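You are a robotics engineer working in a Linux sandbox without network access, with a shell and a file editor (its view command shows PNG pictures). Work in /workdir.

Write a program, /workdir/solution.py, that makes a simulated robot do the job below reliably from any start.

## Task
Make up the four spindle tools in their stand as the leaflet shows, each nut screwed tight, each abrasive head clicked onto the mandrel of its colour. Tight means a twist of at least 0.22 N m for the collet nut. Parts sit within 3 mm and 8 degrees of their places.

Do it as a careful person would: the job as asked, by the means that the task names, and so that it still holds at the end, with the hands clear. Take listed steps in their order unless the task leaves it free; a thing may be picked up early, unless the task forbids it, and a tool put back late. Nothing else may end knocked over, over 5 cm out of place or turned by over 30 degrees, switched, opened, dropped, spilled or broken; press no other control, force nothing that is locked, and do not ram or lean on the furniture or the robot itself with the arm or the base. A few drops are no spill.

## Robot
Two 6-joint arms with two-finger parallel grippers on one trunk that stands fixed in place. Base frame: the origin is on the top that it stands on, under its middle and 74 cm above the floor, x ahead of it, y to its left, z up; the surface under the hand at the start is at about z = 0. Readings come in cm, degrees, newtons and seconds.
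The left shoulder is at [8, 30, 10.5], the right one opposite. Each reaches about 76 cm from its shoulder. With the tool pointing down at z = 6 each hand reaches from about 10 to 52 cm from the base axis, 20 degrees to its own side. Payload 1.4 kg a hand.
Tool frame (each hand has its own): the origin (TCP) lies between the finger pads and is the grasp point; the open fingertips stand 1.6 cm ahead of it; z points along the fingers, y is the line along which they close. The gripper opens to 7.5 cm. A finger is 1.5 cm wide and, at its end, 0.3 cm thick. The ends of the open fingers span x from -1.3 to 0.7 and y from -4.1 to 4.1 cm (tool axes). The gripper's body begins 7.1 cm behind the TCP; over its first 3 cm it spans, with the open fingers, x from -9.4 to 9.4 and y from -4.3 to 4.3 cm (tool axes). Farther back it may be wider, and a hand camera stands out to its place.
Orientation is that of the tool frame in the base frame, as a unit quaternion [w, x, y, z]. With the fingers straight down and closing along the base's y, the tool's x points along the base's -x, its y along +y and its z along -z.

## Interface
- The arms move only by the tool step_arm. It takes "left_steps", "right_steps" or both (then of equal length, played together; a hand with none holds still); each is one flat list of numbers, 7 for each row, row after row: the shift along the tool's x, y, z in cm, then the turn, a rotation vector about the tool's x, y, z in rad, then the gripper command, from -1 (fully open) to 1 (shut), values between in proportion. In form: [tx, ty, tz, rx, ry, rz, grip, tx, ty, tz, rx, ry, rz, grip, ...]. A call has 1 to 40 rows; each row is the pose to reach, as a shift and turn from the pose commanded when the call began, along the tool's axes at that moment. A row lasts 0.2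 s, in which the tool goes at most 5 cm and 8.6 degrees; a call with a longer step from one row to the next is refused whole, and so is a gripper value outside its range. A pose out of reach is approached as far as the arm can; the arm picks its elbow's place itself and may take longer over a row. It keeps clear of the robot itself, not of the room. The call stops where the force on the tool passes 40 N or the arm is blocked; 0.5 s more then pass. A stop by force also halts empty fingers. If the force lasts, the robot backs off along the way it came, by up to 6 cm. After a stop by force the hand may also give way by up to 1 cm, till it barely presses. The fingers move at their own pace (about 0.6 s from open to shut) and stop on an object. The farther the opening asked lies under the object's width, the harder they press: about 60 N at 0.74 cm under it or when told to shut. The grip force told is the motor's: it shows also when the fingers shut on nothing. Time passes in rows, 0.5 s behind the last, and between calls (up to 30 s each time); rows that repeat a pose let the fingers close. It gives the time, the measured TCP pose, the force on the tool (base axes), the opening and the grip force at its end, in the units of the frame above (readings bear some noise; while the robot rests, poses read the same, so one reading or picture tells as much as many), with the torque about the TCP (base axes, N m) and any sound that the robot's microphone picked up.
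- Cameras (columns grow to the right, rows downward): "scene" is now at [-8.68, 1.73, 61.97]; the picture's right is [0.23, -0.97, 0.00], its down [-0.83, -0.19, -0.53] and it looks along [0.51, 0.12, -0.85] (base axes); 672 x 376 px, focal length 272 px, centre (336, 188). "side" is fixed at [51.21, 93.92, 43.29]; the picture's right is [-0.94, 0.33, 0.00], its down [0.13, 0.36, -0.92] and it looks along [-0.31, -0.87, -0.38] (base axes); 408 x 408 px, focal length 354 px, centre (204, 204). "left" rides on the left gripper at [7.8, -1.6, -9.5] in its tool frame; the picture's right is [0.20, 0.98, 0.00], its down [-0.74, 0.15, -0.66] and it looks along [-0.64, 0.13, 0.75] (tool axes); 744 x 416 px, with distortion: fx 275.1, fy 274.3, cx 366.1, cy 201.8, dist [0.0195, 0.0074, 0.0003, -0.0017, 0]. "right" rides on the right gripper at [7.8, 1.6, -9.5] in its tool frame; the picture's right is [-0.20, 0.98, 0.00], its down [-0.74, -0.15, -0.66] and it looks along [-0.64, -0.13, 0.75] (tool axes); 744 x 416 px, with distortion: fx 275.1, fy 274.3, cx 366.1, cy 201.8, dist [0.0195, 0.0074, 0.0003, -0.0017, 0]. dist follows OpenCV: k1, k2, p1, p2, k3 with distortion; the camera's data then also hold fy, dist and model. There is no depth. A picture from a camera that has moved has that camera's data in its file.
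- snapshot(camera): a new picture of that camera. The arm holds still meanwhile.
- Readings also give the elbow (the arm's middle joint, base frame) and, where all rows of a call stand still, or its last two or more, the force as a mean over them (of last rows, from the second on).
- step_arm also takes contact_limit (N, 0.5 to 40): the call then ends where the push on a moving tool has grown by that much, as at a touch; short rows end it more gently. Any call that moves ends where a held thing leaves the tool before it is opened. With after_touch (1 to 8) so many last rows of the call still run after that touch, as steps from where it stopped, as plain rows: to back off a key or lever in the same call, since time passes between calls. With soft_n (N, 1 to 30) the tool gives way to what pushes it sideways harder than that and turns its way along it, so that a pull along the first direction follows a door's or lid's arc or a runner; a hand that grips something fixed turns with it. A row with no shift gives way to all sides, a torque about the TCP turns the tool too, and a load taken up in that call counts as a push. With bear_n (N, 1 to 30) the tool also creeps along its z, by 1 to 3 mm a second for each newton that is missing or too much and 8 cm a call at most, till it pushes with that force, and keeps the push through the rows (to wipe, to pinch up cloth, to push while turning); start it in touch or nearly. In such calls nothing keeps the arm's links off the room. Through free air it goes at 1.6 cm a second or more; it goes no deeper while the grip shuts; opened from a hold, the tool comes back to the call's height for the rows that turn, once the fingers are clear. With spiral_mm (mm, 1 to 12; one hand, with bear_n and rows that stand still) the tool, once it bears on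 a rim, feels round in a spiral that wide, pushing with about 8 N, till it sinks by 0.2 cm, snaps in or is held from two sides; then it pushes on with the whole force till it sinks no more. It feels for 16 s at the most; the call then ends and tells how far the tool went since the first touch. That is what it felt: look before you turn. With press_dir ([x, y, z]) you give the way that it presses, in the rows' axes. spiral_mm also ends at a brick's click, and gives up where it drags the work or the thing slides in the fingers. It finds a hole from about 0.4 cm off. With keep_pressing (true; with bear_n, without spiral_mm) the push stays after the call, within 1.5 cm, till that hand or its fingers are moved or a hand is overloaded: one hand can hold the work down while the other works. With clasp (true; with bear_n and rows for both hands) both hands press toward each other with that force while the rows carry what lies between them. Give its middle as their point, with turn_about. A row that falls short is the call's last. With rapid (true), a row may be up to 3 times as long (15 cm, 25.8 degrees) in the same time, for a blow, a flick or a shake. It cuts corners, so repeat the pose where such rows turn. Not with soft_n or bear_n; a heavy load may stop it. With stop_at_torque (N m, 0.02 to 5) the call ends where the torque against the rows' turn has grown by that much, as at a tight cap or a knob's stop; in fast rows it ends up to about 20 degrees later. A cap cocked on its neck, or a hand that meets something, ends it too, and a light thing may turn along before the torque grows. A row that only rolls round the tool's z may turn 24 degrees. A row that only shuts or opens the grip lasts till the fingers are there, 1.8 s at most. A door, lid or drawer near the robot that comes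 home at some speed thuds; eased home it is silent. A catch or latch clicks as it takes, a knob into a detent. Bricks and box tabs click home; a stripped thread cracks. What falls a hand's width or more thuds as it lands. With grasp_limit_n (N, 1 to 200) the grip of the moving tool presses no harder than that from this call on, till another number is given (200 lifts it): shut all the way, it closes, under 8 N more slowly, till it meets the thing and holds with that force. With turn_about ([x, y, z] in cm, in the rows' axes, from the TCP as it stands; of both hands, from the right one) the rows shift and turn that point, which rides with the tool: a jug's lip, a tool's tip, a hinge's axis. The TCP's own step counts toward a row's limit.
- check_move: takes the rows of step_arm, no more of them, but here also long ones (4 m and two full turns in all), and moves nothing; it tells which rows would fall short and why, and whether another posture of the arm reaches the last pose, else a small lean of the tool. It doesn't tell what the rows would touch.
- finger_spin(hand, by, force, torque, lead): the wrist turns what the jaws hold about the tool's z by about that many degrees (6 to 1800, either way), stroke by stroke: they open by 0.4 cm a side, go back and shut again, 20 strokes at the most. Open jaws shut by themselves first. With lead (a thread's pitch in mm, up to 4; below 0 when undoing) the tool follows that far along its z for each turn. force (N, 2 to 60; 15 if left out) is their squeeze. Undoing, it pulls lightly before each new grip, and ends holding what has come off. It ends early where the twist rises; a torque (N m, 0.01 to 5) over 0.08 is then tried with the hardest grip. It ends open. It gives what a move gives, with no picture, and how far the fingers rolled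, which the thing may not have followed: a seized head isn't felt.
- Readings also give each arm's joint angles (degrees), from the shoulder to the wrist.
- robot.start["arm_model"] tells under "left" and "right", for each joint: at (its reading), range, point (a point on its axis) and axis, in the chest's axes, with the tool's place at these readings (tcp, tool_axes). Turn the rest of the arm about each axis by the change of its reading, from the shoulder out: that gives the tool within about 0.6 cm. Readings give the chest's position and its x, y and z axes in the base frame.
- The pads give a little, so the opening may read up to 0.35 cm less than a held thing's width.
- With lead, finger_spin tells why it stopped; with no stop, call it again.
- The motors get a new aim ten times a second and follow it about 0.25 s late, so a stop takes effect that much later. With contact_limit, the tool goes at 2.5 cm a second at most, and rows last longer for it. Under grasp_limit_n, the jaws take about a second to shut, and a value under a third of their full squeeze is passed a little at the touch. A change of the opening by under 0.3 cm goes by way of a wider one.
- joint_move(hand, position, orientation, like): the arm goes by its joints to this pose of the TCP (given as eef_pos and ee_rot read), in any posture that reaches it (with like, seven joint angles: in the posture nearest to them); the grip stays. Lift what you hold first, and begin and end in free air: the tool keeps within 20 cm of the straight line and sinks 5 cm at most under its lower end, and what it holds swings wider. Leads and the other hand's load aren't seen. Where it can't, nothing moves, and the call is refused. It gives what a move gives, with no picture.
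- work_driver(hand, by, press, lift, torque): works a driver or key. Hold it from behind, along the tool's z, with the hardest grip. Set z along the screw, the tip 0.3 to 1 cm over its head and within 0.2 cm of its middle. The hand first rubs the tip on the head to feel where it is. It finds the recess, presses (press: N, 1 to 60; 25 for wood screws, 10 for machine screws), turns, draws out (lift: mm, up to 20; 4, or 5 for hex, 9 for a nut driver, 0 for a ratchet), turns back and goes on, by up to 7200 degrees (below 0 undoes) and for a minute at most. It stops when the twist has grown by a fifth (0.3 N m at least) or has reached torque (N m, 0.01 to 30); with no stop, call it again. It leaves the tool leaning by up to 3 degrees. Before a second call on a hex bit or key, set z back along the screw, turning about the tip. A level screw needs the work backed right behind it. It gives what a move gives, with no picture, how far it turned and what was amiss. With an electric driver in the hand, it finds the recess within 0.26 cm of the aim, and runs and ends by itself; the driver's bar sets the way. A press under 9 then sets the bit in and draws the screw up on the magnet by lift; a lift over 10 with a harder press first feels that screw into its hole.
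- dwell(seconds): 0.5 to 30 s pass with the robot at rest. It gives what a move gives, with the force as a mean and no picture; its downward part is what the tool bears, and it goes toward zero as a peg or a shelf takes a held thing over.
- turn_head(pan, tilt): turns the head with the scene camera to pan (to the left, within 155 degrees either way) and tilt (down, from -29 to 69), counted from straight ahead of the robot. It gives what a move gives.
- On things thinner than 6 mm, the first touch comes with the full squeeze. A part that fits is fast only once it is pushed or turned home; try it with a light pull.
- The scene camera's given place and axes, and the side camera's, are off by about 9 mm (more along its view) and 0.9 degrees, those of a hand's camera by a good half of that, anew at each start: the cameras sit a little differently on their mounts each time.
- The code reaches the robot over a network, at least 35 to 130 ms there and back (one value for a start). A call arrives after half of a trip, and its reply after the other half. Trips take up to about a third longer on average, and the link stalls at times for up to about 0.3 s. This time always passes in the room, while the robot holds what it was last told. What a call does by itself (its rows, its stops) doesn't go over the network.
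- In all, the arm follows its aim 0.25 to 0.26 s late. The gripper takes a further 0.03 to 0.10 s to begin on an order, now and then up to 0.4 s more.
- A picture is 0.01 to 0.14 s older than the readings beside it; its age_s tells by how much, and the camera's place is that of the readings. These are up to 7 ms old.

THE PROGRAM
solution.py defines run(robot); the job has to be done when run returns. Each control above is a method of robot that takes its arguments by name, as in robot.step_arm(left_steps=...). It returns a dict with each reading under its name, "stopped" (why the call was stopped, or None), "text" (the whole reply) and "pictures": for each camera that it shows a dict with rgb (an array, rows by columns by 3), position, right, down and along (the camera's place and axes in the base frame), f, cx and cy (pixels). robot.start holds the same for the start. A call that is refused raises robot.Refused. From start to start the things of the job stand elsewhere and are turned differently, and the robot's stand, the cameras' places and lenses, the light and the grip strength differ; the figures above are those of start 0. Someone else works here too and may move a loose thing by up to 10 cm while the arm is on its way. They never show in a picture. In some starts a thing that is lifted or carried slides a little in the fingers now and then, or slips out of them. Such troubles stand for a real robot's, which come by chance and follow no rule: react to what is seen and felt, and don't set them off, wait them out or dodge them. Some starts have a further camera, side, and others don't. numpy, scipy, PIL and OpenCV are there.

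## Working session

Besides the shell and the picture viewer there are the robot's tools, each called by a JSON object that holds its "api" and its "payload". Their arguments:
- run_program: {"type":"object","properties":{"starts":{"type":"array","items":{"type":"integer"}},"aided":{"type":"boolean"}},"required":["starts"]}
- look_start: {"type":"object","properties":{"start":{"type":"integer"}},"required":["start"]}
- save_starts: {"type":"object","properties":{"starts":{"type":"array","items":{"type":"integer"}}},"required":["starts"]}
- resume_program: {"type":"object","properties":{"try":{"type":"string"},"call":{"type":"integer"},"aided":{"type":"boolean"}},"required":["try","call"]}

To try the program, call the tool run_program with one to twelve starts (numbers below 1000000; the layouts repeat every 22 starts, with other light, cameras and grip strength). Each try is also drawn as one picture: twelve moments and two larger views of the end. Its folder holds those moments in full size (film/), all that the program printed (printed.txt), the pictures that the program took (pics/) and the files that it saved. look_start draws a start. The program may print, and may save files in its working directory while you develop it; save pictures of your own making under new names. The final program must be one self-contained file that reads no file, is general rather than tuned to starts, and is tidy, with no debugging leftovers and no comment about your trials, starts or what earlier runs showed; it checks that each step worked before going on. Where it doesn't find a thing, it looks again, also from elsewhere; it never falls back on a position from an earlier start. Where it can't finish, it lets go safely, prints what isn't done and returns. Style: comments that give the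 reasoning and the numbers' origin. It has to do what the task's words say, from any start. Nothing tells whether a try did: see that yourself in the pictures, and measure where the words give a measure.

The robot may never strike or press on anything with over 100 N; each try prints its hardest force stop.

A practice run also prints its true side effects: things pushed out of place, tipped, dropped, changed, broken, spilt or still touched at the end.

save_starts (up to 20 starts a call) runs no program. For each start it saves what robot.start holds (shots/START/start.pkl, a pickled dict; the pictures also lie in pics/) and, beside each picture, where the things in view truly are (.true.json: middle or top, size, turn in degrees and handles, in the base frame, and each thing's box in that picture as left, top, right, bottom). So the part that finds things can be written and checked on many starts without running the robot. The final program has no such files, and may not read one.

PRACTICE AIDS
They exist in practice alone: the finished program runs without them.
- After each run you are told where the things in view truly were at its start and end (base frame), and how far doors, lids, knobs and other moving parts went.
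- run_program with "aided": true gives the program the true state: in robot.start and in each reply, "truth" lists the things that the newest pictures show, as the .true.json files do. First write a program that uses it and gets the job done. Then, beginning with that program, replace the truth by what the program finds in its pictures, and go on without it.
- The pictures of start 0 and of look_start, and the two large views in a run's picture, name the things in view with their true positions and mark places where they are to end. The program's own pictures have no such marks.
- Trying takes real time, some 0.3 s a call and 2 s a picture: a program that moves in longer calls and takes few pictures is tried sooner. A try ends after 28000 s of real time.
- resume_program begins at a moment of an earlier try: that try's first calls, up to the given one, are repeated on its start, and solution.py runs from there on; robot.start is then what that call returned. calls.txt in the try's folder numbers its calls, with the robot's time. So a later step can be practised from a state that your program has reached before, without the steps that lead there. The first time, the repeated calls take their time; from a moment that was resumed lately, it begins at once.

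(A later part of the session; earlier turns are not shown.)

View /workdir/tmp/a.png

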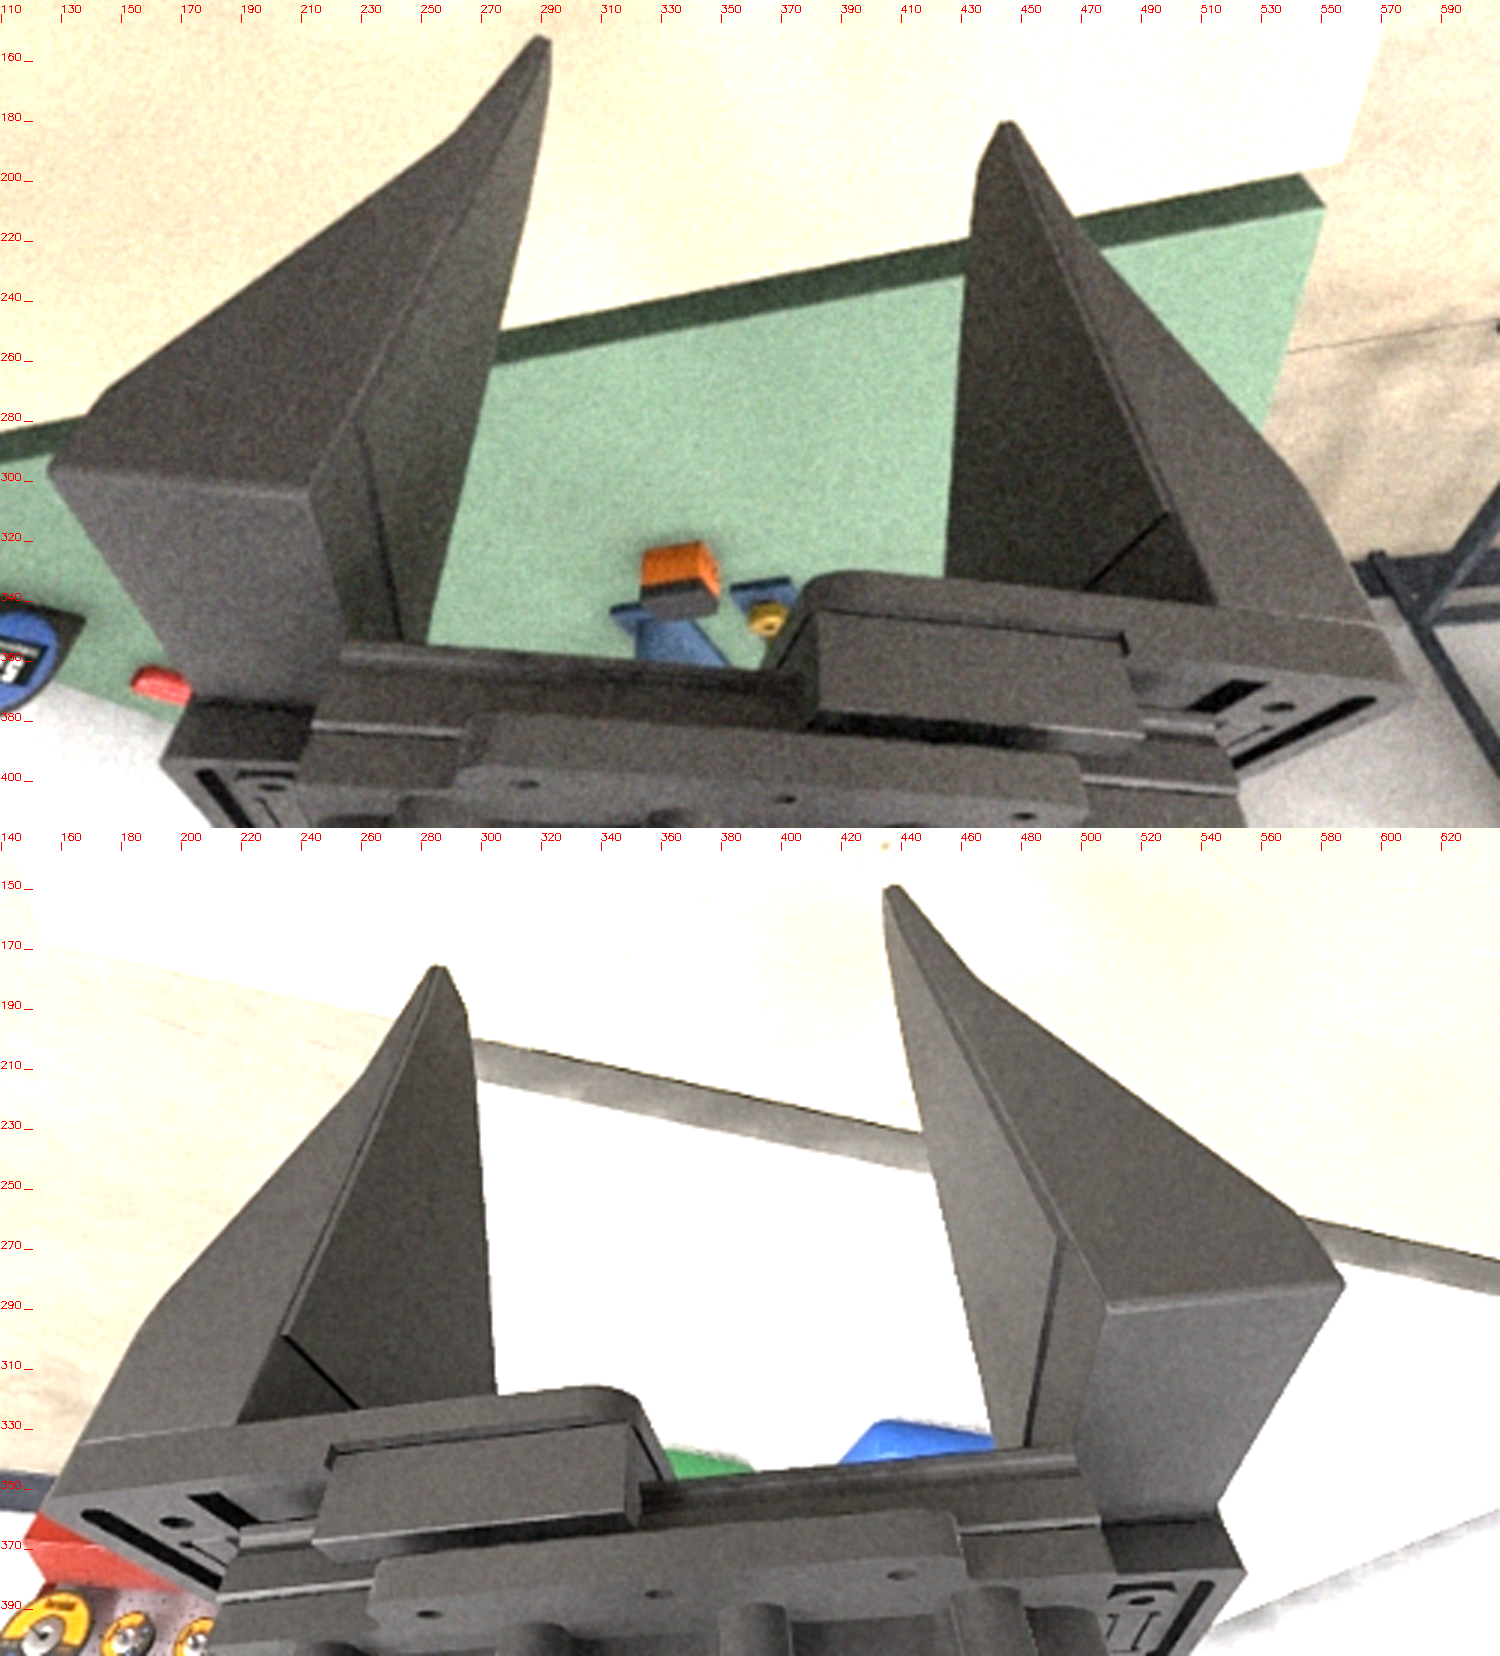

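```bash
cd /workdir && ls && cat kin.py && cat rob.py && cat mk.sh
```

```text
data.py
eng.py
exp
kfit.py
kin.py
meas.py
mk.sh
mod.py
mont.py
ortho.py
pics
rob.py
runs
sfm.py
sfm2.py
shots
solution.py
start0
tmp
up.py
import numpy as np
from scipy.spatial.transform import Rotation as Ro
np.set_printoptions(precision=3,suppress=True,linewidth=170)
D=np.pi/180
def Rx(a): c,s=np.cos(a),np.sin(a); return np.array([[1,0,0],[0,c,-s],[0,s,c]])
def Ry(a): c,s=np.cos(a),np.sin(a); return np.array([[c,0,s],[0,1,0],[-s,0,c]])
def Rz(a): c,s=np.cos(a),np.sin(a); return np.array([[c,-s,0],[s,c,0],[0,0,1]])
R0=np.diag([-1.,1,-1])
BASE={'left':np.array([6.,30,0]),'right':np.array([6.,-30,0])}
LO=np.array([-148,-88,-88,-178,-88,-118])*D; HI=np.array([148,118,85,-2,88,118])*D
WT=np.array([4.4,0,16.63])
def canon(h,q):
    s=1 if h=='left' else -1
    return np.array([-s*q[0],q[1],q[3]-90,q[4]-90,s*(q[5]-90),s*q[6]])*D
def fk(h,a):
    Z=Rz(a[0]); p=a[1]+a[2]+a[3]
    W=BASE[h]+Z@(np.array([2,0,10.5])+Ry(a[1])@[0,0,26.4]+Ry(a[1]+a[2])@[24.5,0,6]+Ry(p)@[0,0,-7.4])
    R=Z@Ry(p)@Rx(a[4])@Rz(a[5])@R0
    return W+R@WT,R
def ik(h,p,R):
    W=p-R@WT-BASE[h]; a0=np.arctan2(W[1],W[0]); M=Rz(-a0)@R@R0
    a4=-np.arcsin(np.clip(M[1,2],-1,1)); pt=np.arctan2(M[0,2],M[2,2]); a5=np.arctan2(M[1,0],M[1,1])
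    r=np.hypot(W[0],W[1])-2+7.4*np.sin(pt); z=W[2]-10.5+7.4*np.cos(pt)
    L=np.hypot(24.5,6); d=np.hypot(r,z); c=(d*d+26.4**2-L*L)/(2*d*26.4)
    if abs(c)>1: return None
    a1=np.arctan2(r,z)-np.arccos(c)
    f=np.arctan2(r-26.4*np.sin(a1),z-26.4*np.cos(a1))-np.arctan2(24.5,6)
    f=(f+np.pi)%(2*np.pi)-np.pi
    return np.array([a0,a1,f-a1,pt-f,a4,a5])
def ok(a,m=2*D): return a is not None and np.all(a>LO+m) and np.all(a<HI-m)
def tool(yaw,tilt,side=0): return Rz(yaw*D)@Ry(-tilt*D)@Rx(side*D)@R0
def rv(R): return Ro.from_matrix(R).as_rotvec()
def ex(v): return Ro.from_rotvec(v).as_matrix()
import pickle,time
class Rob:
    def __init__(s,robot):
        s.r=robot; s.log=[]; s.last=robot.start; s.grip={'left':-1,'right':-1}; s.n=0
        s.cmd={h:s.pose(h) for h in BASE}
        s.log.append(('start',{},{k:v for k,v in robot.start.items() if k!='pictures'},None))
    def call(s,name,**k):
        r=getattr(s.r,name)(**k); s.n+=1
        if 'left_eef_pos' in r: s.last=r
        e={a:b for a,b in r.items() if a!='pictures'}
        e['pictures']={c:{a:b for a,b in p.items() if a!='rgb'} for c,p in r.get('pictures',{}).items()}
        s.log.append((name,k,e,dict(s.cmd),s.n+1))
        return r
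    def save(s): pickle.dump(s.log,open('log.pkl','wb'))
    def pose(s,h): return np.array(s.last[h+'_eef_pos']),Ro.from_quat(s.last[h+'_ee_rot'],scalar_first=True).as_matrix()
    def q(s,h): return canon(h,s.last[h+'_joint angles'])
    def rows(s,h,poses,**k):
        p0,R=s.cmd[h]; f=[]
        for p,Q in poses: f+=list(R.T@(p-p0))+list(rv(R.T@Q))+[s.grip[h]]
        s.cmd[h]=poses[-1]
        return s.call('step_arm',**{h+'_steps':[float(x) for x in f]},**k)
    def line(s,h,p,Q,v=3,w=6,hold=0,**k):
        p0,R=s.cmd[h]; p=np.array(p,float); d=rv(R.T@Q)
        n=int(max(1,np.ceil(np.linalg.norm(p-p0)/v),np.ceil(np.linalg.norm(d)/D/w)))
        P=[(p0+(p-p0)*t,R@ex(d*t)) for t in np.arange(1,n+1)/n]; P+=[P[-1]]*hold
        for i in range(0,len(P),40): r=s.rows(h,P[i:i+40],**k)
        return r
    def jgo(s,h,a,hold=0):
        a0=ik(h,*s.cmd[h]); n=1
        while 1:
            P=[fk(h,a0+(a-a0)*t) for t in np.arange(0,n+1)/n]
            if all(np.linalg.norm(A[0]-B[0])<4 and np.linalg.norm(rv(A[1].T@B[1]))<8*D for A,B in zip(P,P[1:])): break
            n+=1
        P=P[1:]+[P[-1]]*hold
        for i in range(0,len(P),40): r=s.rows(h,P[i:i+40])
        return r
    def jm(s,h,p,R):
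        s.cmd[h]=(np.array(p,float),R)
        return s.call('joint_move',hand=h,position=[float(x) for x in p],orientation=[float(x) for x in Ro.from_matrix(R).as_quat(scalar_first=True)])
    def snap(s,c):
        r=s.call('snapshot',camera=c); s.log[-1][2]['q']={h:s.q(h) for h in BASE}; s.log[-1][2]['pose']={h:s.pose(h) for h in BASE}; return r['pictures'][c]
    def err(s,h):
        p,R=s.pose(h); return np.r_[p-s.cmd[h][0],rv(R@s.cmd[h][1].T)/D]
    def jerr(s,h): return (s.q(h)-ik(h,*s.cmd[h]))/D
    def extra(s,r): return [l for l in r['text'].split('\n') if not l.startswith(('left_','right_','chest','head pan','t:')) and 'joints allow' not in l]
#!/bin/sh
cat "$@" | grep -v -E '^from (kin|rob|vis|mod) import' > /workdir/solution.py
```

```bash
cd /workdir && cat eng.py && cat mod.py
```

```text
import cv2
from scipy.spatial import ConvexHull
from kin import *
class Solid:
    def __init__(s,pts,mat,edges=True):
        s.pts=np.array(pts,float); s.mat=mat; h=ConvexHull(s.pts)
        _,first,face=np.unique(np.round(h.equations,4)+0.,axis=0,return_index=True,return_inverse=True); face=face.ravel()
        s.planes=h.equations[first]; s.centre=(s.pts.max(0)+s.pts.min(0))/2; s.radius=np.linalg.norm(s.pts-s.centre,axis=1).max()
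        E=[(*np.delete(h.simplices[i],k),face[i],face[j]) for i,nb in enumerate(h.neighbors) for k,j in enumerate(nb) if face[i]<face[j]]
        s.edges=np.array(E if edges else np.zeros((0,4)),int)
class Shape:
    def __init__(s,specs):
        s.solids=[Solid(*a) for a in specs]; s.pts=np.vstack([a.pts for a in s.solids]); off=np.cumsum([0]+[len(a.pts) for a in s.solids])
        s.ends=np.vstack([a.edges[:,:2]+o for a,o in zip(s.solids,off)]); s.normals=np.vstack([a.planes[a.edges[:,2:],:3] for a in s.solids])
        s.owner=np.concatenate([[k]*len(a.edges) for k,a in enumerate(s.solids)]).astype(int)
        s.crease=(s.normals[:,0]*s.normals[:,1]).sum(1)<.88
        s.centre=(s.pts.max(0)+s.pts.min(0))/2; s.radius=np.linalg.norm(s.pts-s.centre,axis=1).max()
def box(x0,x1,y0,y1,z0,z1): return [(x,y,z) for x in(x0,x1) for y in(y0,y1) for z in(z0,z1)]
def lathe(prof,x=0,y=0,n=24,flat=99):
    a=np.arange(n)*2*np.pi/n; k=1+(np.pi/n)**2/3
    return [(x+k*r*np.cos(t),y+np.clip(k*r*np.sin(t),-flat,flat),z) for r,z in prof for t in a]
class Body:
    def __init__(s,shape,p,R=np.eye(3),name=''): s.shape,s.p,s.R,s.name=shape,np.array(p,float),R,name
def near(o,d,c,r):
    v=c-o; t=d@v; return (v@v-t*t<r*r)&(t>-r)
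def cast(o,d,bodies,TABLE=0):
    n=len(d); depth=np.where(d[:,2]<-1e-3,-o[2]/np.minimum(d[:,2],-1e-3),1e3); mat=np.full(n,TABLE); who=np.full(n,-1); nor=np.tile([0,0,1.],(n,1))
    for k,b in enumerate(bodies):
        I=np.flatnonzero(near(o,d,b.p+b.R@b.shape.centre,b.shape.radius))
        if not len(I): continue
        ob=(o-b.p)@b.R; db=d[I]@b.R
        for s in b.shape.solids:
            J=np.flatnonzero(near(ob,db,s.centre,s.radius))
            if not len(J): continue
            a=db[J]@s.planes[:,:3].T; t=-(s.planes[:,:3]@ob+s.planes[:,3])/np.where(a==0,1e-12,a)
            tin=np.where(a<0,t,-1e9); f=tin.argmax(1); tin=tin[np.arange(len(J)),f]
            hit=(tin<np.where(a>=0,t,1e9).min(1))&(tin>0)&(tin<depth[I[J]]); K=I[J[hit]]
            depth[K]=tin[hit]; mat[K]=s.mat; who[K]=k; nor[K]=s.planes[f[hit],:3]@b.R.T
    return depth,mat,who,nor
class View:
    def __init__(s,p):
        s.K=np.array([[p['f'],0,p['cx']],[0,p.get('fy',p['f']),p['cy']],[0,0,1.]]); s.dist=np.array(p.get('dist',np.zeros(5)),float)
        s.c=np.array(p['position'],float); s.R=Ro.from_matrix(np.array([p['right'],p['down'],p['along']]).T).as_matrix()
        s.img=p['rgb'].astype(np.float32); s.h,s.w=s.img.shape[:2]; s.mask=None
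    def project(s,P):
        X=(P-s.c)@s.R; z=np.maximum(X[...,2],.3); x=X[...,0]/z; y=X[...,1]/z
        k1,k2,p1,p2=s.dist[:4]; r=np.minimum(x*x+y*y,4); g=1+k1*r+k2*r*r
        u=np.stack([x*g+2*p1*x*y+p2*(r+2*x*x),y*g+p1*(r+2*y*y)+2*p2*x*y],-1)*s.K[[0,1],[0,1]]+s.K[:2,2]
        return np.where(X[...,2:]>.3,np.clip(u,-3000,3000),-3000)
    def rays(s,u):
        r=cv2.undistortPoints(np.ascontiguousarray(u,float).reshape(-1,1,2),s.K,s.dist)[:,0]; r=np.c_[r,np.ones(len(r))]@s.R.T
        return r/np.linalg.norm(r,axis=1,keepdims=True)
    def inside(s,u,m=3): return (u[...,0]>m)&(u[...,0]<s.w-1-m)&(u[...,1]>m)&(u[...,1]<s.h-1-m)
    def at(s,img,u):
        return cv2.remap(img,u.astype(np.float32),None,cv2.INTER_LINEAR,borderMode=cv2.BORDER_REPLICATE)
def outline(v,bodies,use,step=3.,side=1.5):
    S=[]
    for k in use:
        b=bodies[k]; sh=b.shape; A,B=sh.pts[sh.ends[:,0]],sh.pts[sh.ends[:,1]]; o=(v.c-b.p)@b.R
        fr=np.einsum('ekj,ej->ek',sh.normals,o-A)>0
        E=np.flatnonzero((fr[:,0]!=fr[:,1])|(fr.all(1)&sh.crease))
        if not len(E): continue
        cuts=np.ceil(np.linalg.norm(B[E]-A[E],axis=1)/2).astype(int); E=np.repeat(E,cuts)
        f0=np.arange(len(E))-np.repeat(np.cumsum(cuts)-cuts,cuts); cuts=np.repeat(cuts,cuts)
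        m=A[E]+(B[E]-A[E])*((f0+.5)/cuts)[:,None]-o; dm=np.maximum(np.linalg.norm(m,axis=1),4)
        L=np.linalg.norm(np.cross(B[E]-A[E],m),axis=1)/dm**2*v.K[0,0]/step/cuts; cum=np.cumsum(L)
        t=np.arange(.5,cum[-1]); i=np.searchsorted(cum,t); f=(f0[i]+(cum[i]-t)/L[i])/cuts[i]; e=E[i]
        P=A[e]+f[:,None]*(B[e]-A[e]); T=B[e]-A[e]; T/=np.linalg.norm(T,axis=1,keepdims=True)
        S.append((np.full(len(e),k),e,f,P,P@b.R.T+b.p,T@b.R.T))
    if not S: return None
    who,e,f,loc,P,T=[np.concatenate(a) for a in zip(*S)]
    u=v.project(P); t=v.project(P+.01*T)-u; t/=np.linalg.norm(t,axis=1,keepdims=True)+1e-12; n=t[:,::-1]*[1,-1]
    g=v.inside(u,4)
    if v.mask is not None: g[g]&=v.mask[u[g,1].astype(int),u[g,0].astype(int)]==0
    who,e,f,loc,P,u,n=[a[g] for a in(who,e,f,loc,P,u,n)]
    if not len(u): return None
    d=P-v.c; L=np.linalg.norm(d,axis=1)
    dep,mat,hw,nor=[a.reshape(3,len(u),*a.shape[1:]) for a in cast(v.c,np.vstack([d/L[:,None],v.rays(u-side*n),v.rays(u+side*n)]),bodies)]
    g=(dep[0]>L-.04)&(dep[1:].min(0)>L-1.2)&((mat[1]!=mat[2])|((nor[1]*nor[2]).sum(1)<.7))
    return dict(who=who[g],e=e[g],f=f[g],loc=loc[g],P=P[g],u=u[g],n=n[g],mat=mat[1:,g].T,nor=nor[1:,g].transpose(1,0,2))
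def profiles(v,S,img,reach,st=.5):
    t=np.arange(-reach,reach+.01,st); u,n=S['u'],S['n']; tan=n[:,::-1]*[1,-1]
    return t,sum(v.at(img,(u+k*tan)[:,None]+t[None,:,None]*n[:,None]) for k in(-1,0,1))/3
def slope(v,P,n):
    u=v.project(P); return np.stack([((v.project(P+.01*e)-u)*n).sum(1)/.01 for e in np.eye(3)],1)
from eng import *
MATS='table blue hole grey rail white red lblue yellow through steel black brass nut brown felt maroon bore bit'.split(); M={m:i for i,m in enumerate(MATS)}
DIM=dict(sx=2.9,sy=14.7,sz=5.6,th=.5,wy=14.1,ap=1.9,rc=6.3,rt=2.3,ri=1.95,ro=2.75,ry=14.3,rz=6.2,fy=16.8,fz=.3,pit=7.15,hr=1.58,lw=3.25,l0=2.6,l1=4.85,bx=1.8,by=15.8,br=.55,bz=.65,
 kx=6.4,kz=5.0,kp=3.5,kr=1.58, mx=1.8,my=9.0,mz=2.5, px=1.8,py=9.0,pz=.4,pp=4.55,pr=.3,ph=.8, qx=1.9,qy=10.3,qp=7.7,
 c0=.85,c1=1.55,cz1=4.9,cf=2.3,cfl=1.9,cz2=6.3,cn=1.6,cb=1.3, or0=.95,or1=1.17,oz1=.4,oz2=2.9,or2=.9,ob=.5,
 n0=1.95,n1=2.1,nz1=.2,nz2=2.1,n2=1.9,nb=.62, mr=.5,ms=7.1,mp=.32,
 wh=1.0,wz=1.5,wr=2.2,wi=1.0, fh=1.0,fz1=1.3,fr=1.6,fz2=3.4,f1=1.2,fz3=4.5,f2=.5, dh=1.0,dz=1.7,dr=2.5,dz1=2.1,dz2=2.6,dz0=1.5)
def specs(d):
    from types import SimpleNamespace as N
    d=N(**d); m=N(**M); S={}
    disc=lambda r,z,x=0,y=0,t=.005: lathe([(r,z-.01),(r,z+t)],x,y)
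    s=[(box(-d.sx,d.sx,-d.sy,d.sy,d.sz-d.th,d.sz),m.grey),(box(-d.sx,-d.sx+.3,-d.sy,d.sy,d.ap,d.sz),m.grey)]
    for k in(-1,1):
        s+=[([(k*x,y,z) for y in(-d.ry,d.ry) for x,z in((d.ri,d.sz),(d.ri,d.rc),(d.rt,d.rz),(d.ro,d.rz),(d.ro,d.sz))],m.rail),(box(-d.sx,d.sx,k*d.wy,k*d.sy,0,d.sz),m.grey),(box(-d.sx,d.sx,k*d.wy,k*d.fy,0,d.fz),m.grey)]
        s+=[(lathe([(d.br,d.fz),(d.br,d.bz)],j*d.bx,k*d.by,8),m.rail) for j in(-1,1)]
    for k,c in enumerate((m.white,m.red,m.lblue,m.yellow)):
        y=(1.5-k)*d.pit; s+=[(disc(d.hr,d.sz,0,y),m.through),(box(-d.sx-.01,-d.sx+.01,y-d.lw,y+d.lw,d.l0,d.l1),c)]
    S['stand']=s
    S['block']=[(box(-d.kx,d.kx,-d.kx,d.kx,0,d.kz),m.blue)]+[(disc(d.kr,d.kz,i*d.kp,j*d.kp),m.hole) for i in(-1,1) for j in(-1,1)]
    S['rack']=[(box(-d.mx,d.mx,-d.my,d.my,0,d.mz),m.blue)]
    S['strip4']=[(box(-d.px,d.px,-d.py,d.py,0,d.pz),m.blue)]+[(lathe([(d.pr,d.pz),(d.pr,d.ph)],0,k*d.pp,8),m.steel) for k in(-1.5,-.5,.5,1.5)]
    S['strip3']=[(box(-d.qx,d.qx,-d.qy,d.qy,0,d.pz),m.blue)]+[(lathe([(d.pr,d.pz),(d.pr,d.ph)],0,k*d.qp,8),m.steel) for k in(-1,0,1)]
    a=np.arcsin(d.cfl/d.cf); fl=[(k*d.cf*np.cos(t),d.cf*np.sin(t),z) for k in(-1,1) for t in np.linspace(-a,a,9) for z in(d.cz1,d.cz2)]
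    S['collet chuck']=[(lathe([(d.c0,0),(d.c1,d.cz1)]),m.steel),(fl,m.black),(lathe([(d.cn,d.cz2),(d.cn,9.6)]),m.steel),(disc(d.cb,9.6),m.bore)]
    S['spring collet']=[(lathe([(d.or0,0),(d.or1,d.oz1),(d.or1,d.oz2),(d.or2,3.3)]),m.brass),(disc(d.ob,3.3),m.bore)]
    S['collet nut']=[(lathe([(d.n0,0),(d.n1,d.nz1),(d.n1,d.nz2),(d.n2,2.3)]),m.nut),(disc(d.nb,2.3),m.hole)]
    for n,c in(('red',m.red),('blue',m.lblue),('yellow',m.yellow)): S[n+' mandrel']=[(lathe([(d.mr,0),(d.mr,d.ms)]),c),(lathe([(d.mp,d.ms),(d.mp,8.0),(d.mp*.7,8.22),(.1,8.3)],n=12),m.steel)]
    S['router bit']=[(lathe([(d.mr,0),(d.mr,8.8),(.3,9)]),m.bit)]
    S['flap wheel']=[(lathe([(d.wh,0),(d.wh,d.wz)]),m.red),(lathe([(d.wr,d.wz),(d.wr,3.75)]),m.brown),(disc(d.wi,3.75,t=.05),m.red)]
    S['felt bob']=[(lathe([(d.fh,0),(d.fh,d.fz1)]),m.lblue),(lathe([(d.fr,d.fz1),(d.fr,d.fz2),(d.f1,d.fz3),(d.f2,5)]),m.felt)]
    S['disc pad']=[(lathe([(d.dh,0),(d.dh,d.dz0)]),m.yellow),(lathe([(d.dh,d.dz0),(d.dr,d.dz),(d.dr,d.dz1)]),m.yellow),(lathe([(d.dr,d.dz1),(d.dr,d.dz2)]),m.maroon)]
    return S
```

View /workdir/start0/pics/000_scene.png

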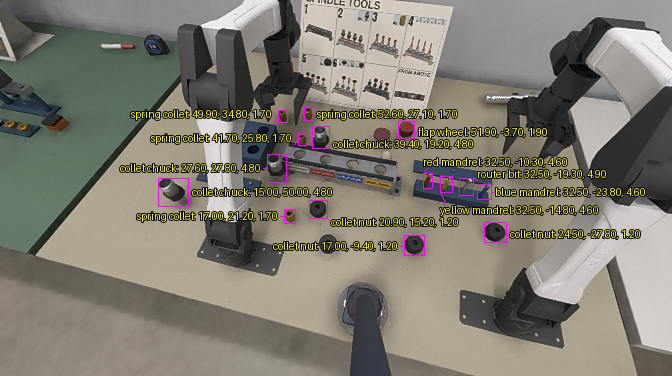

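```bash
cd /workdir && cat data.py up.py mont.py meas.py kfit.py; ls runs/007_start6/pics | head -80 | tr '\n' ' '
```

```text
import pickle,glob,cv2,json,os
from kin import *
def load(run,cams=('left','right')):
    L=pickle.load(open(f'{run}/log.pkl','rb')); out=[]
    files={c:sorted(glob.glob(f'{run}/pics/*_{c}.png'),key=lambda f:int(os.path.basename(f).split('_')[0])) for c in cams}
    files={c:[f for f in v if not os.path.basename(f).startswith('000_')] for c,v in files.items()}
    last=L[0][2]
    for e in L[1:]:
        if 'left_eef_pos' in e[2]: last=e[2]
        if e[0]=='snapshot' and e[1]['camera'] in cams:
            c=e[1]['camera']; p=dict(e[2]['pictures'][c]); f=files[c].pop(0)
            p.update(cam=c,file=f,rgb=cv2.imread(f)[...,::-1].copy(),last=last,R=Ro.from_matrix(np.array([p['right'],p['down'],p['along']]).T).as_matrix(),c=np.array(p['position']))
            if c in BASE: p.update(q=e[2]['q'][c],pose=e[2]['pose'][c],cmd=e[3][c])
            out.append(p)
    return out
def Kof(p): return np.array([[p['f'],0,p['cx']],[0,p.get('fy',p['f']),p['cy']],[0,0,1]]),np.array(p.get('dist',np.zeros(5)),float)
import sys,cv2
f=sys.argv[1]; out=sys.argv[2]
im=cv2.imread(f)
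if len(sys.argv)>3:
    x0,y0,x1,y1=map(int,sys.argv[3:7]); im=im[y0:y1,x0:x1]
s=min(1500/im.shape[1],1100/im.shape[0])
if len(sys.argv)>7: s=float(sys.argv[7])
cv2.imwrite(out,cv2.resize(im,None,fx=s,fy=s,interpolation=cv2.INTER_CUBIC))
import sys,cv2,numpy as np
def mont(ims,cols,out,labels=None):
    h=max(i.shape[0] for i in ims); w=max(i.shape[1] for i in ims)
    rows=(len(ims)+cols-1)//cols
    M=np.zeros((rows*h,cols*w,3),np.uint8)
    for k,i in enumerate(ims):
        r,c=divmod(k,cols); M[r*h:r*h+i.shape[0],c*w:c*w+i.shape[1]]=i
        if labels: cv2.putText(M,str(labels[k]),(c*w+5,r*h+20),0,0.6,(0,255,0),2)
    cv2.imwrite(out,M)
if __name__=='__main__':
    out=sys.argv[1]; cols=int(sys.argv[2]); s=float(sys.argv[3])
    mont([cv2.resize(cv2.imread(f),None,fx=s,fy=s,interpolation=cv2.INTER_CUBIC if s>1 else cv2.INTER_AREA) for f in sys.argv[4:]],cols,out,[f.split('/')[-1] for f in sys.argv[4:]])
from ortho import *
from mod import *
import sys,os
V=load('runs/005_start6');masks=fmask(V)
def init():
    C,R=pickle.load(open('tmp/poses.pkl','rb'))
    B=[('stand',32.5,2.3,0,0),('block',35.5,29.6,0,0),('rack',32.5,-27.05,0,0),('strip4',24,31.2,0,0),('strip3',39.7,-27.5,0,0),('felt bob',47,-30,0,0),('disc pad',46.5,-17,0,0)]
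    for t in pickle.load(open('runs/003_start6/../006_start7/log.pkl','rb'))[:0]: pass
    th=json.load(open('shots/6/pics/000_scene.true.json'))['things']
    B+=[(t['name'],*t['centre'][:2],t['foot_top_z'][0],t['yaw']*D) for t in th]
    return C-[0,.3,0],R,[list(b) for b in B],dict(DIM)
def draw(v,S,s=2):
    I=cv2.resize(cv2.convertScaleAbs(v.img[...,::-1],alpha=1.3),None,fx=s,fy=s,interpolation=cv2.INTER_CUBIC)
    for u in S['u']: cv2.circle(I,tuple(int(a) for a in ((u+.5)*s-.5)*16),10,(0,255,0),-1,cv2.LINE_AA,4)
    return I
if __name__=='__main__':
    C,R,B,dim=pickle.load(open('tmp/meas.pkl','rb')) if os.path.exists('tmp/meas.pkl') else init()
    for k in DIM: dim.setdefault(k,DIM[k])
    dim={k:dim[k] for k in DIM}
    for a in sys.argv[2:]:
        k,x=a.split('=')
        if k in dim: dim[k]=float(x)
        else: B[int(k)][1:3]=eval(x)
    W=[View(p) for p in V]; keys=list(dim); nv,nb,nd=len(V),len(B),len(keys)
    truth=init()[2]
    for reach in eval(sys.argv[1]):
        sp=specs(dim); SH={k:Shape(s) for k,s in sp.items()}
        dP={k:np.zeros((len(SH[k].pts),3,nd)) for k in SH}
        for j,key in enumerate(keys):
            s2=specs({**dim,key:dim[key]+1e-3})
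            for k in SH: dP[k][:,:,j]=(np.vstack([np.array(a[0]) for a in s2[k]])-SH[k].pts)/1e-3
        bodies=[Body(SH[b[0]],b[1:4],Rz(b[4])) for b in B]
        N=nv*6+nb*3+nd; H=np.zeros((N,N)); g=np.zeros(N); rs=[]
        for k,v in enumerate(W):
            v.c,v.R,v.mask=C[k],R[k],masks[V[k]['cam']]; S=outline(v,bodies,range(nb),2.5)
            t,pr=profiles(v,S,np.sqrt(v.img+8)*12,reach+1); G=np.linalg.norm(pr[:,2:]-pr[:,:-2],axis=2); t=t[1:-1]
            pk=(G[:,1:-1]>=G[:,2:])&(G[:,1:-1]>G[:,:-2]); sc=np.where(pk,np.minimum(G[:,1:-1],15)*np.exp(-.5*(t[1:-1]/(reach*.6))**2),0); i=sc.argmax(1)+1; a=np.arange(len(i))
            r=t[i]+.25*(G[a,i+1]-G[a,i-1])/(2*G[a,i]-G[a,i+1]-G[a,i-1]+1e-6); good=(sc.max(1)>0)&(G[a,i]>5); r=np.where(good,r,0)
            w=good*np.minimum(G[a,i]/15,1)**2/(1+(r/(reach*.25))**2)
            Jp=slope(v,S['P'],S['n']); J=np.zeros((len(r),N)); J[:,k*6:k*6+3]=-Jp; J[:,k*6+3:k*6+6]=-np.cross(S['P']-v.c,Jp)
            for bi,b in enumerate(bodies):
                m=np.flatnonzero(S['who']==bi); o=nv*6+bi*3
                J[m,o:o+2]=Jp[m,:2]; J[m,o+2]=np.cross(S['P'][m]-b.p,Jp[m])[:,2]*(B[bi][0]=='collet chuck' or 0<bi<5)
                e=b.shape.ends[S['e'][m]]; f=S['f'][m,None,None]; d=dP[B[bi][0]]
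                J[m,-nd:]=np.einsum('ni,nij->nj',Jp[m]@b.R,d[e[:,0]]*(1-f)+d[e[:,1]]*f)
            H+=J.T@(J*w[:,None]); g+=J.T@(w*r); rs.append(r[good])
        damp=np.r_[np.tile([5]*3+[3000]*3,nv),np.tile([20,20,100],nb),np.full(nd,300.)]; H+=np.diag(damp)
        for bi in range(7,23):
            for j in(0,1): o=nv*6+bi*3+j; H[o,o]+=2e4; g[o]+=2e4*(truth[bi][1+j]-B[bi][1+j])
        x=np.linalg.solve(H,g); X=x[:nv*6].reshape(-1,6); C=C+X[:,:3]; R=ex(X[:,3:])@R
        for bi,b in enumerate(B): d=x[nv*6+bi*3:]; b[1]+=d[0];b[2]+=d[1];b[4]+=d[2]
        for j,key in enumerate(keys): dim[key]+=x[-nd+j]
        rs=np.concatenate(rs); print(reach,len(rs),np.median(abs(rs)).round(3),end='; ')
    print(); print(' '.join(f'{k}={x:.2f}' for k,x in dim.items()))
    print([(b[0],round(float(b[1]),2),round(float(b[2]),2),round(float(b[4]/D),1)) for b in B[:7]+B[23:]]); print(np.round([[b[1]-t[1],b[2]-t[2]] for b,t in zip(B[7:],truth[7:])],2).T)
    pickle.dump((C,R,B,dim),open('tmp/meas.pkl','wb'))
    ims=[]
    for n in('060_left','069_right','074_right'):
        k=[i for i,p in enumerate(V) if n in p['file']][0]; v=W[k]; v.c,v.R=C[k],R[k]; ims.append(draw(v,outline(v,bodies,range(nb),2.5))[:480][::-1,::-1])
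    cv2.imwrite('tmp/a.png',np.vstack(ims))
from data import *
from scipy.optimize import least_squares
V=load('runs/005_start6');C,R,B,dim=pickle.load(open('tmp/meas.pkl','rb'))
for h in BASE:
    I=[i for i,v in enumerate(V) if v['cam']==h]
    T=np.array([np.r_[V[i]['pose'][1].T@(V[i]['c']-V[i]['pose'][0]),rv(V[i]['pose'][1].T@V[i]['R'])/D] for i in I])
    if h=='left': print((T-T.mean(0))[:6]); print(np.array([np.r_[fk(h,V[i]['q'])[0]-V[i]['pose'][0]] for i in I[:4]]))
    mp,mR=T.mean(0)[:3],ex(T.mean(0)[3:]*D)
    Q=np.array([V[i]['q'] for i in I]); Q2=np.array([ik(h,V[i]['c']-V[i]['R']@mR.T@mp,V[i]['R']@mR.T) for i in I])
    def grav(a):
        # torque of unit masses: (joint, mass)
        def pts(a):
            Z=Rz(a[0]);e=Ry(a[1])@[0,0,26.4];w=e+Ry(a[1]+a[2])@[24.5,0,6];p,R=fk(h,a)
            return np.array([e[2],w[2],(p+R@[-3.5,0,-11])[2]])
        return np.array([(pts(a+1e-5*e)-pts(a))/1e-5 for e in np.eye(6)])
    for name,QQ in(('q',Q),('qcam',Q2)):
      G=np.array([grav(a) for a in QQ])@[1.,1.2,1.]
      sg=np.sign(np.diff(np.vstack([QQ[:1],QQ]),axis=0))
      for mode in range(5):
        def res(x):
            o=[]
            for n,i in enumerate(I):
                dq=x[:6]*D+(mode>=1)*x[12:18]*G[n]/100*D+(mode>=2)*x[18:24]*sg[n]*D+(mode>=4)*x[30:36]*D*(QQ[n]-QQ.mean(0))
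                p,Rr=fk(h,QQ[n]+dq)
                if mode>=3: Z=ex(x[24:27]*D); p=BASE[h]+Z@(p-BASE[h])+x[27:30]; Rr=Z@Rr
                o.append(np.r_[(p+Rr@(mp+x[6:9])-C[i])*10,rv(Rr@mR@ex(x[9:12]*D)@R[i].T)/D*4])
            return np.r_[np.concatenate(o),x*.3,x[6:12]*1]
        s=least_squares(res,np.zeros(36),loss='soft_l1'); r=s.fun[:len(I)*6].reshape(-1,6)/[1,1,1,4,4,4]
        print(h,name,mode,'rms',np.sqrt((r**2).mean(0)).round(2), s.x.round(2).reshape(-1,6)[:[2,3,4,5,6][mode]].tolist() if name=='q' and mode in(1,2,4) else '')
000_left.json 000_left.png 000_right.json 000_right.png 000_scene.json 000_scene.png 000_side.json 000_side.png 006_left.json 006_left.png 008_left.json 008_left.png 011_left.json 011_left.png 013_left.json 013_left.png 015_left.json 015_left.png 018_left.json 018_left.png 023_right.json 023_right.png 025_right.json 025_right.png 027_right.json 027_right.png 030_right.json 030_right.png 032_right.json 032_right.png 034_right.json 034_right.png 041_scene.json 041_scene.png 042_left.json 042_left.png 044_scene.json 044_scene.png 045_left.json 045_left.png 047_scene.json 047_scene.png 048_left.json 048_left.png 050_scene.json 050_scene.png 051_left.json 051_left.png 053_scene.json 053_scene.png 054_left.json 054_left.png 056_scene.json 056_scene.png 057_left.json 057_left.png 060_left.json 060_left.png 063_left.json 063_left.png 065_left.json 065_left.png 067_left.json 067_left.png 070_left.json 070_left.png 072_left.json 072_left.png 
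```

```bash
cd /workdir && python -c "
import cv2,numpy as np
a=[cv2.imread(f'runs/007_start6/pics/{n:03d}_left.png')[120:416,100:620] for n in (6,11,15,18)]
a=[cv2.resize((255*(x/255.)**.55).astype(np.uint8),None,fx=1.7,fy=1.7,interpolation=cv2.INTER_CUBIC) for x in a]
cv2.imwrite('tmp/f.png',np.vstack([np.hstack(a[:2]),np.hstack(a[2:])]))"
```

```text
(no output)
```

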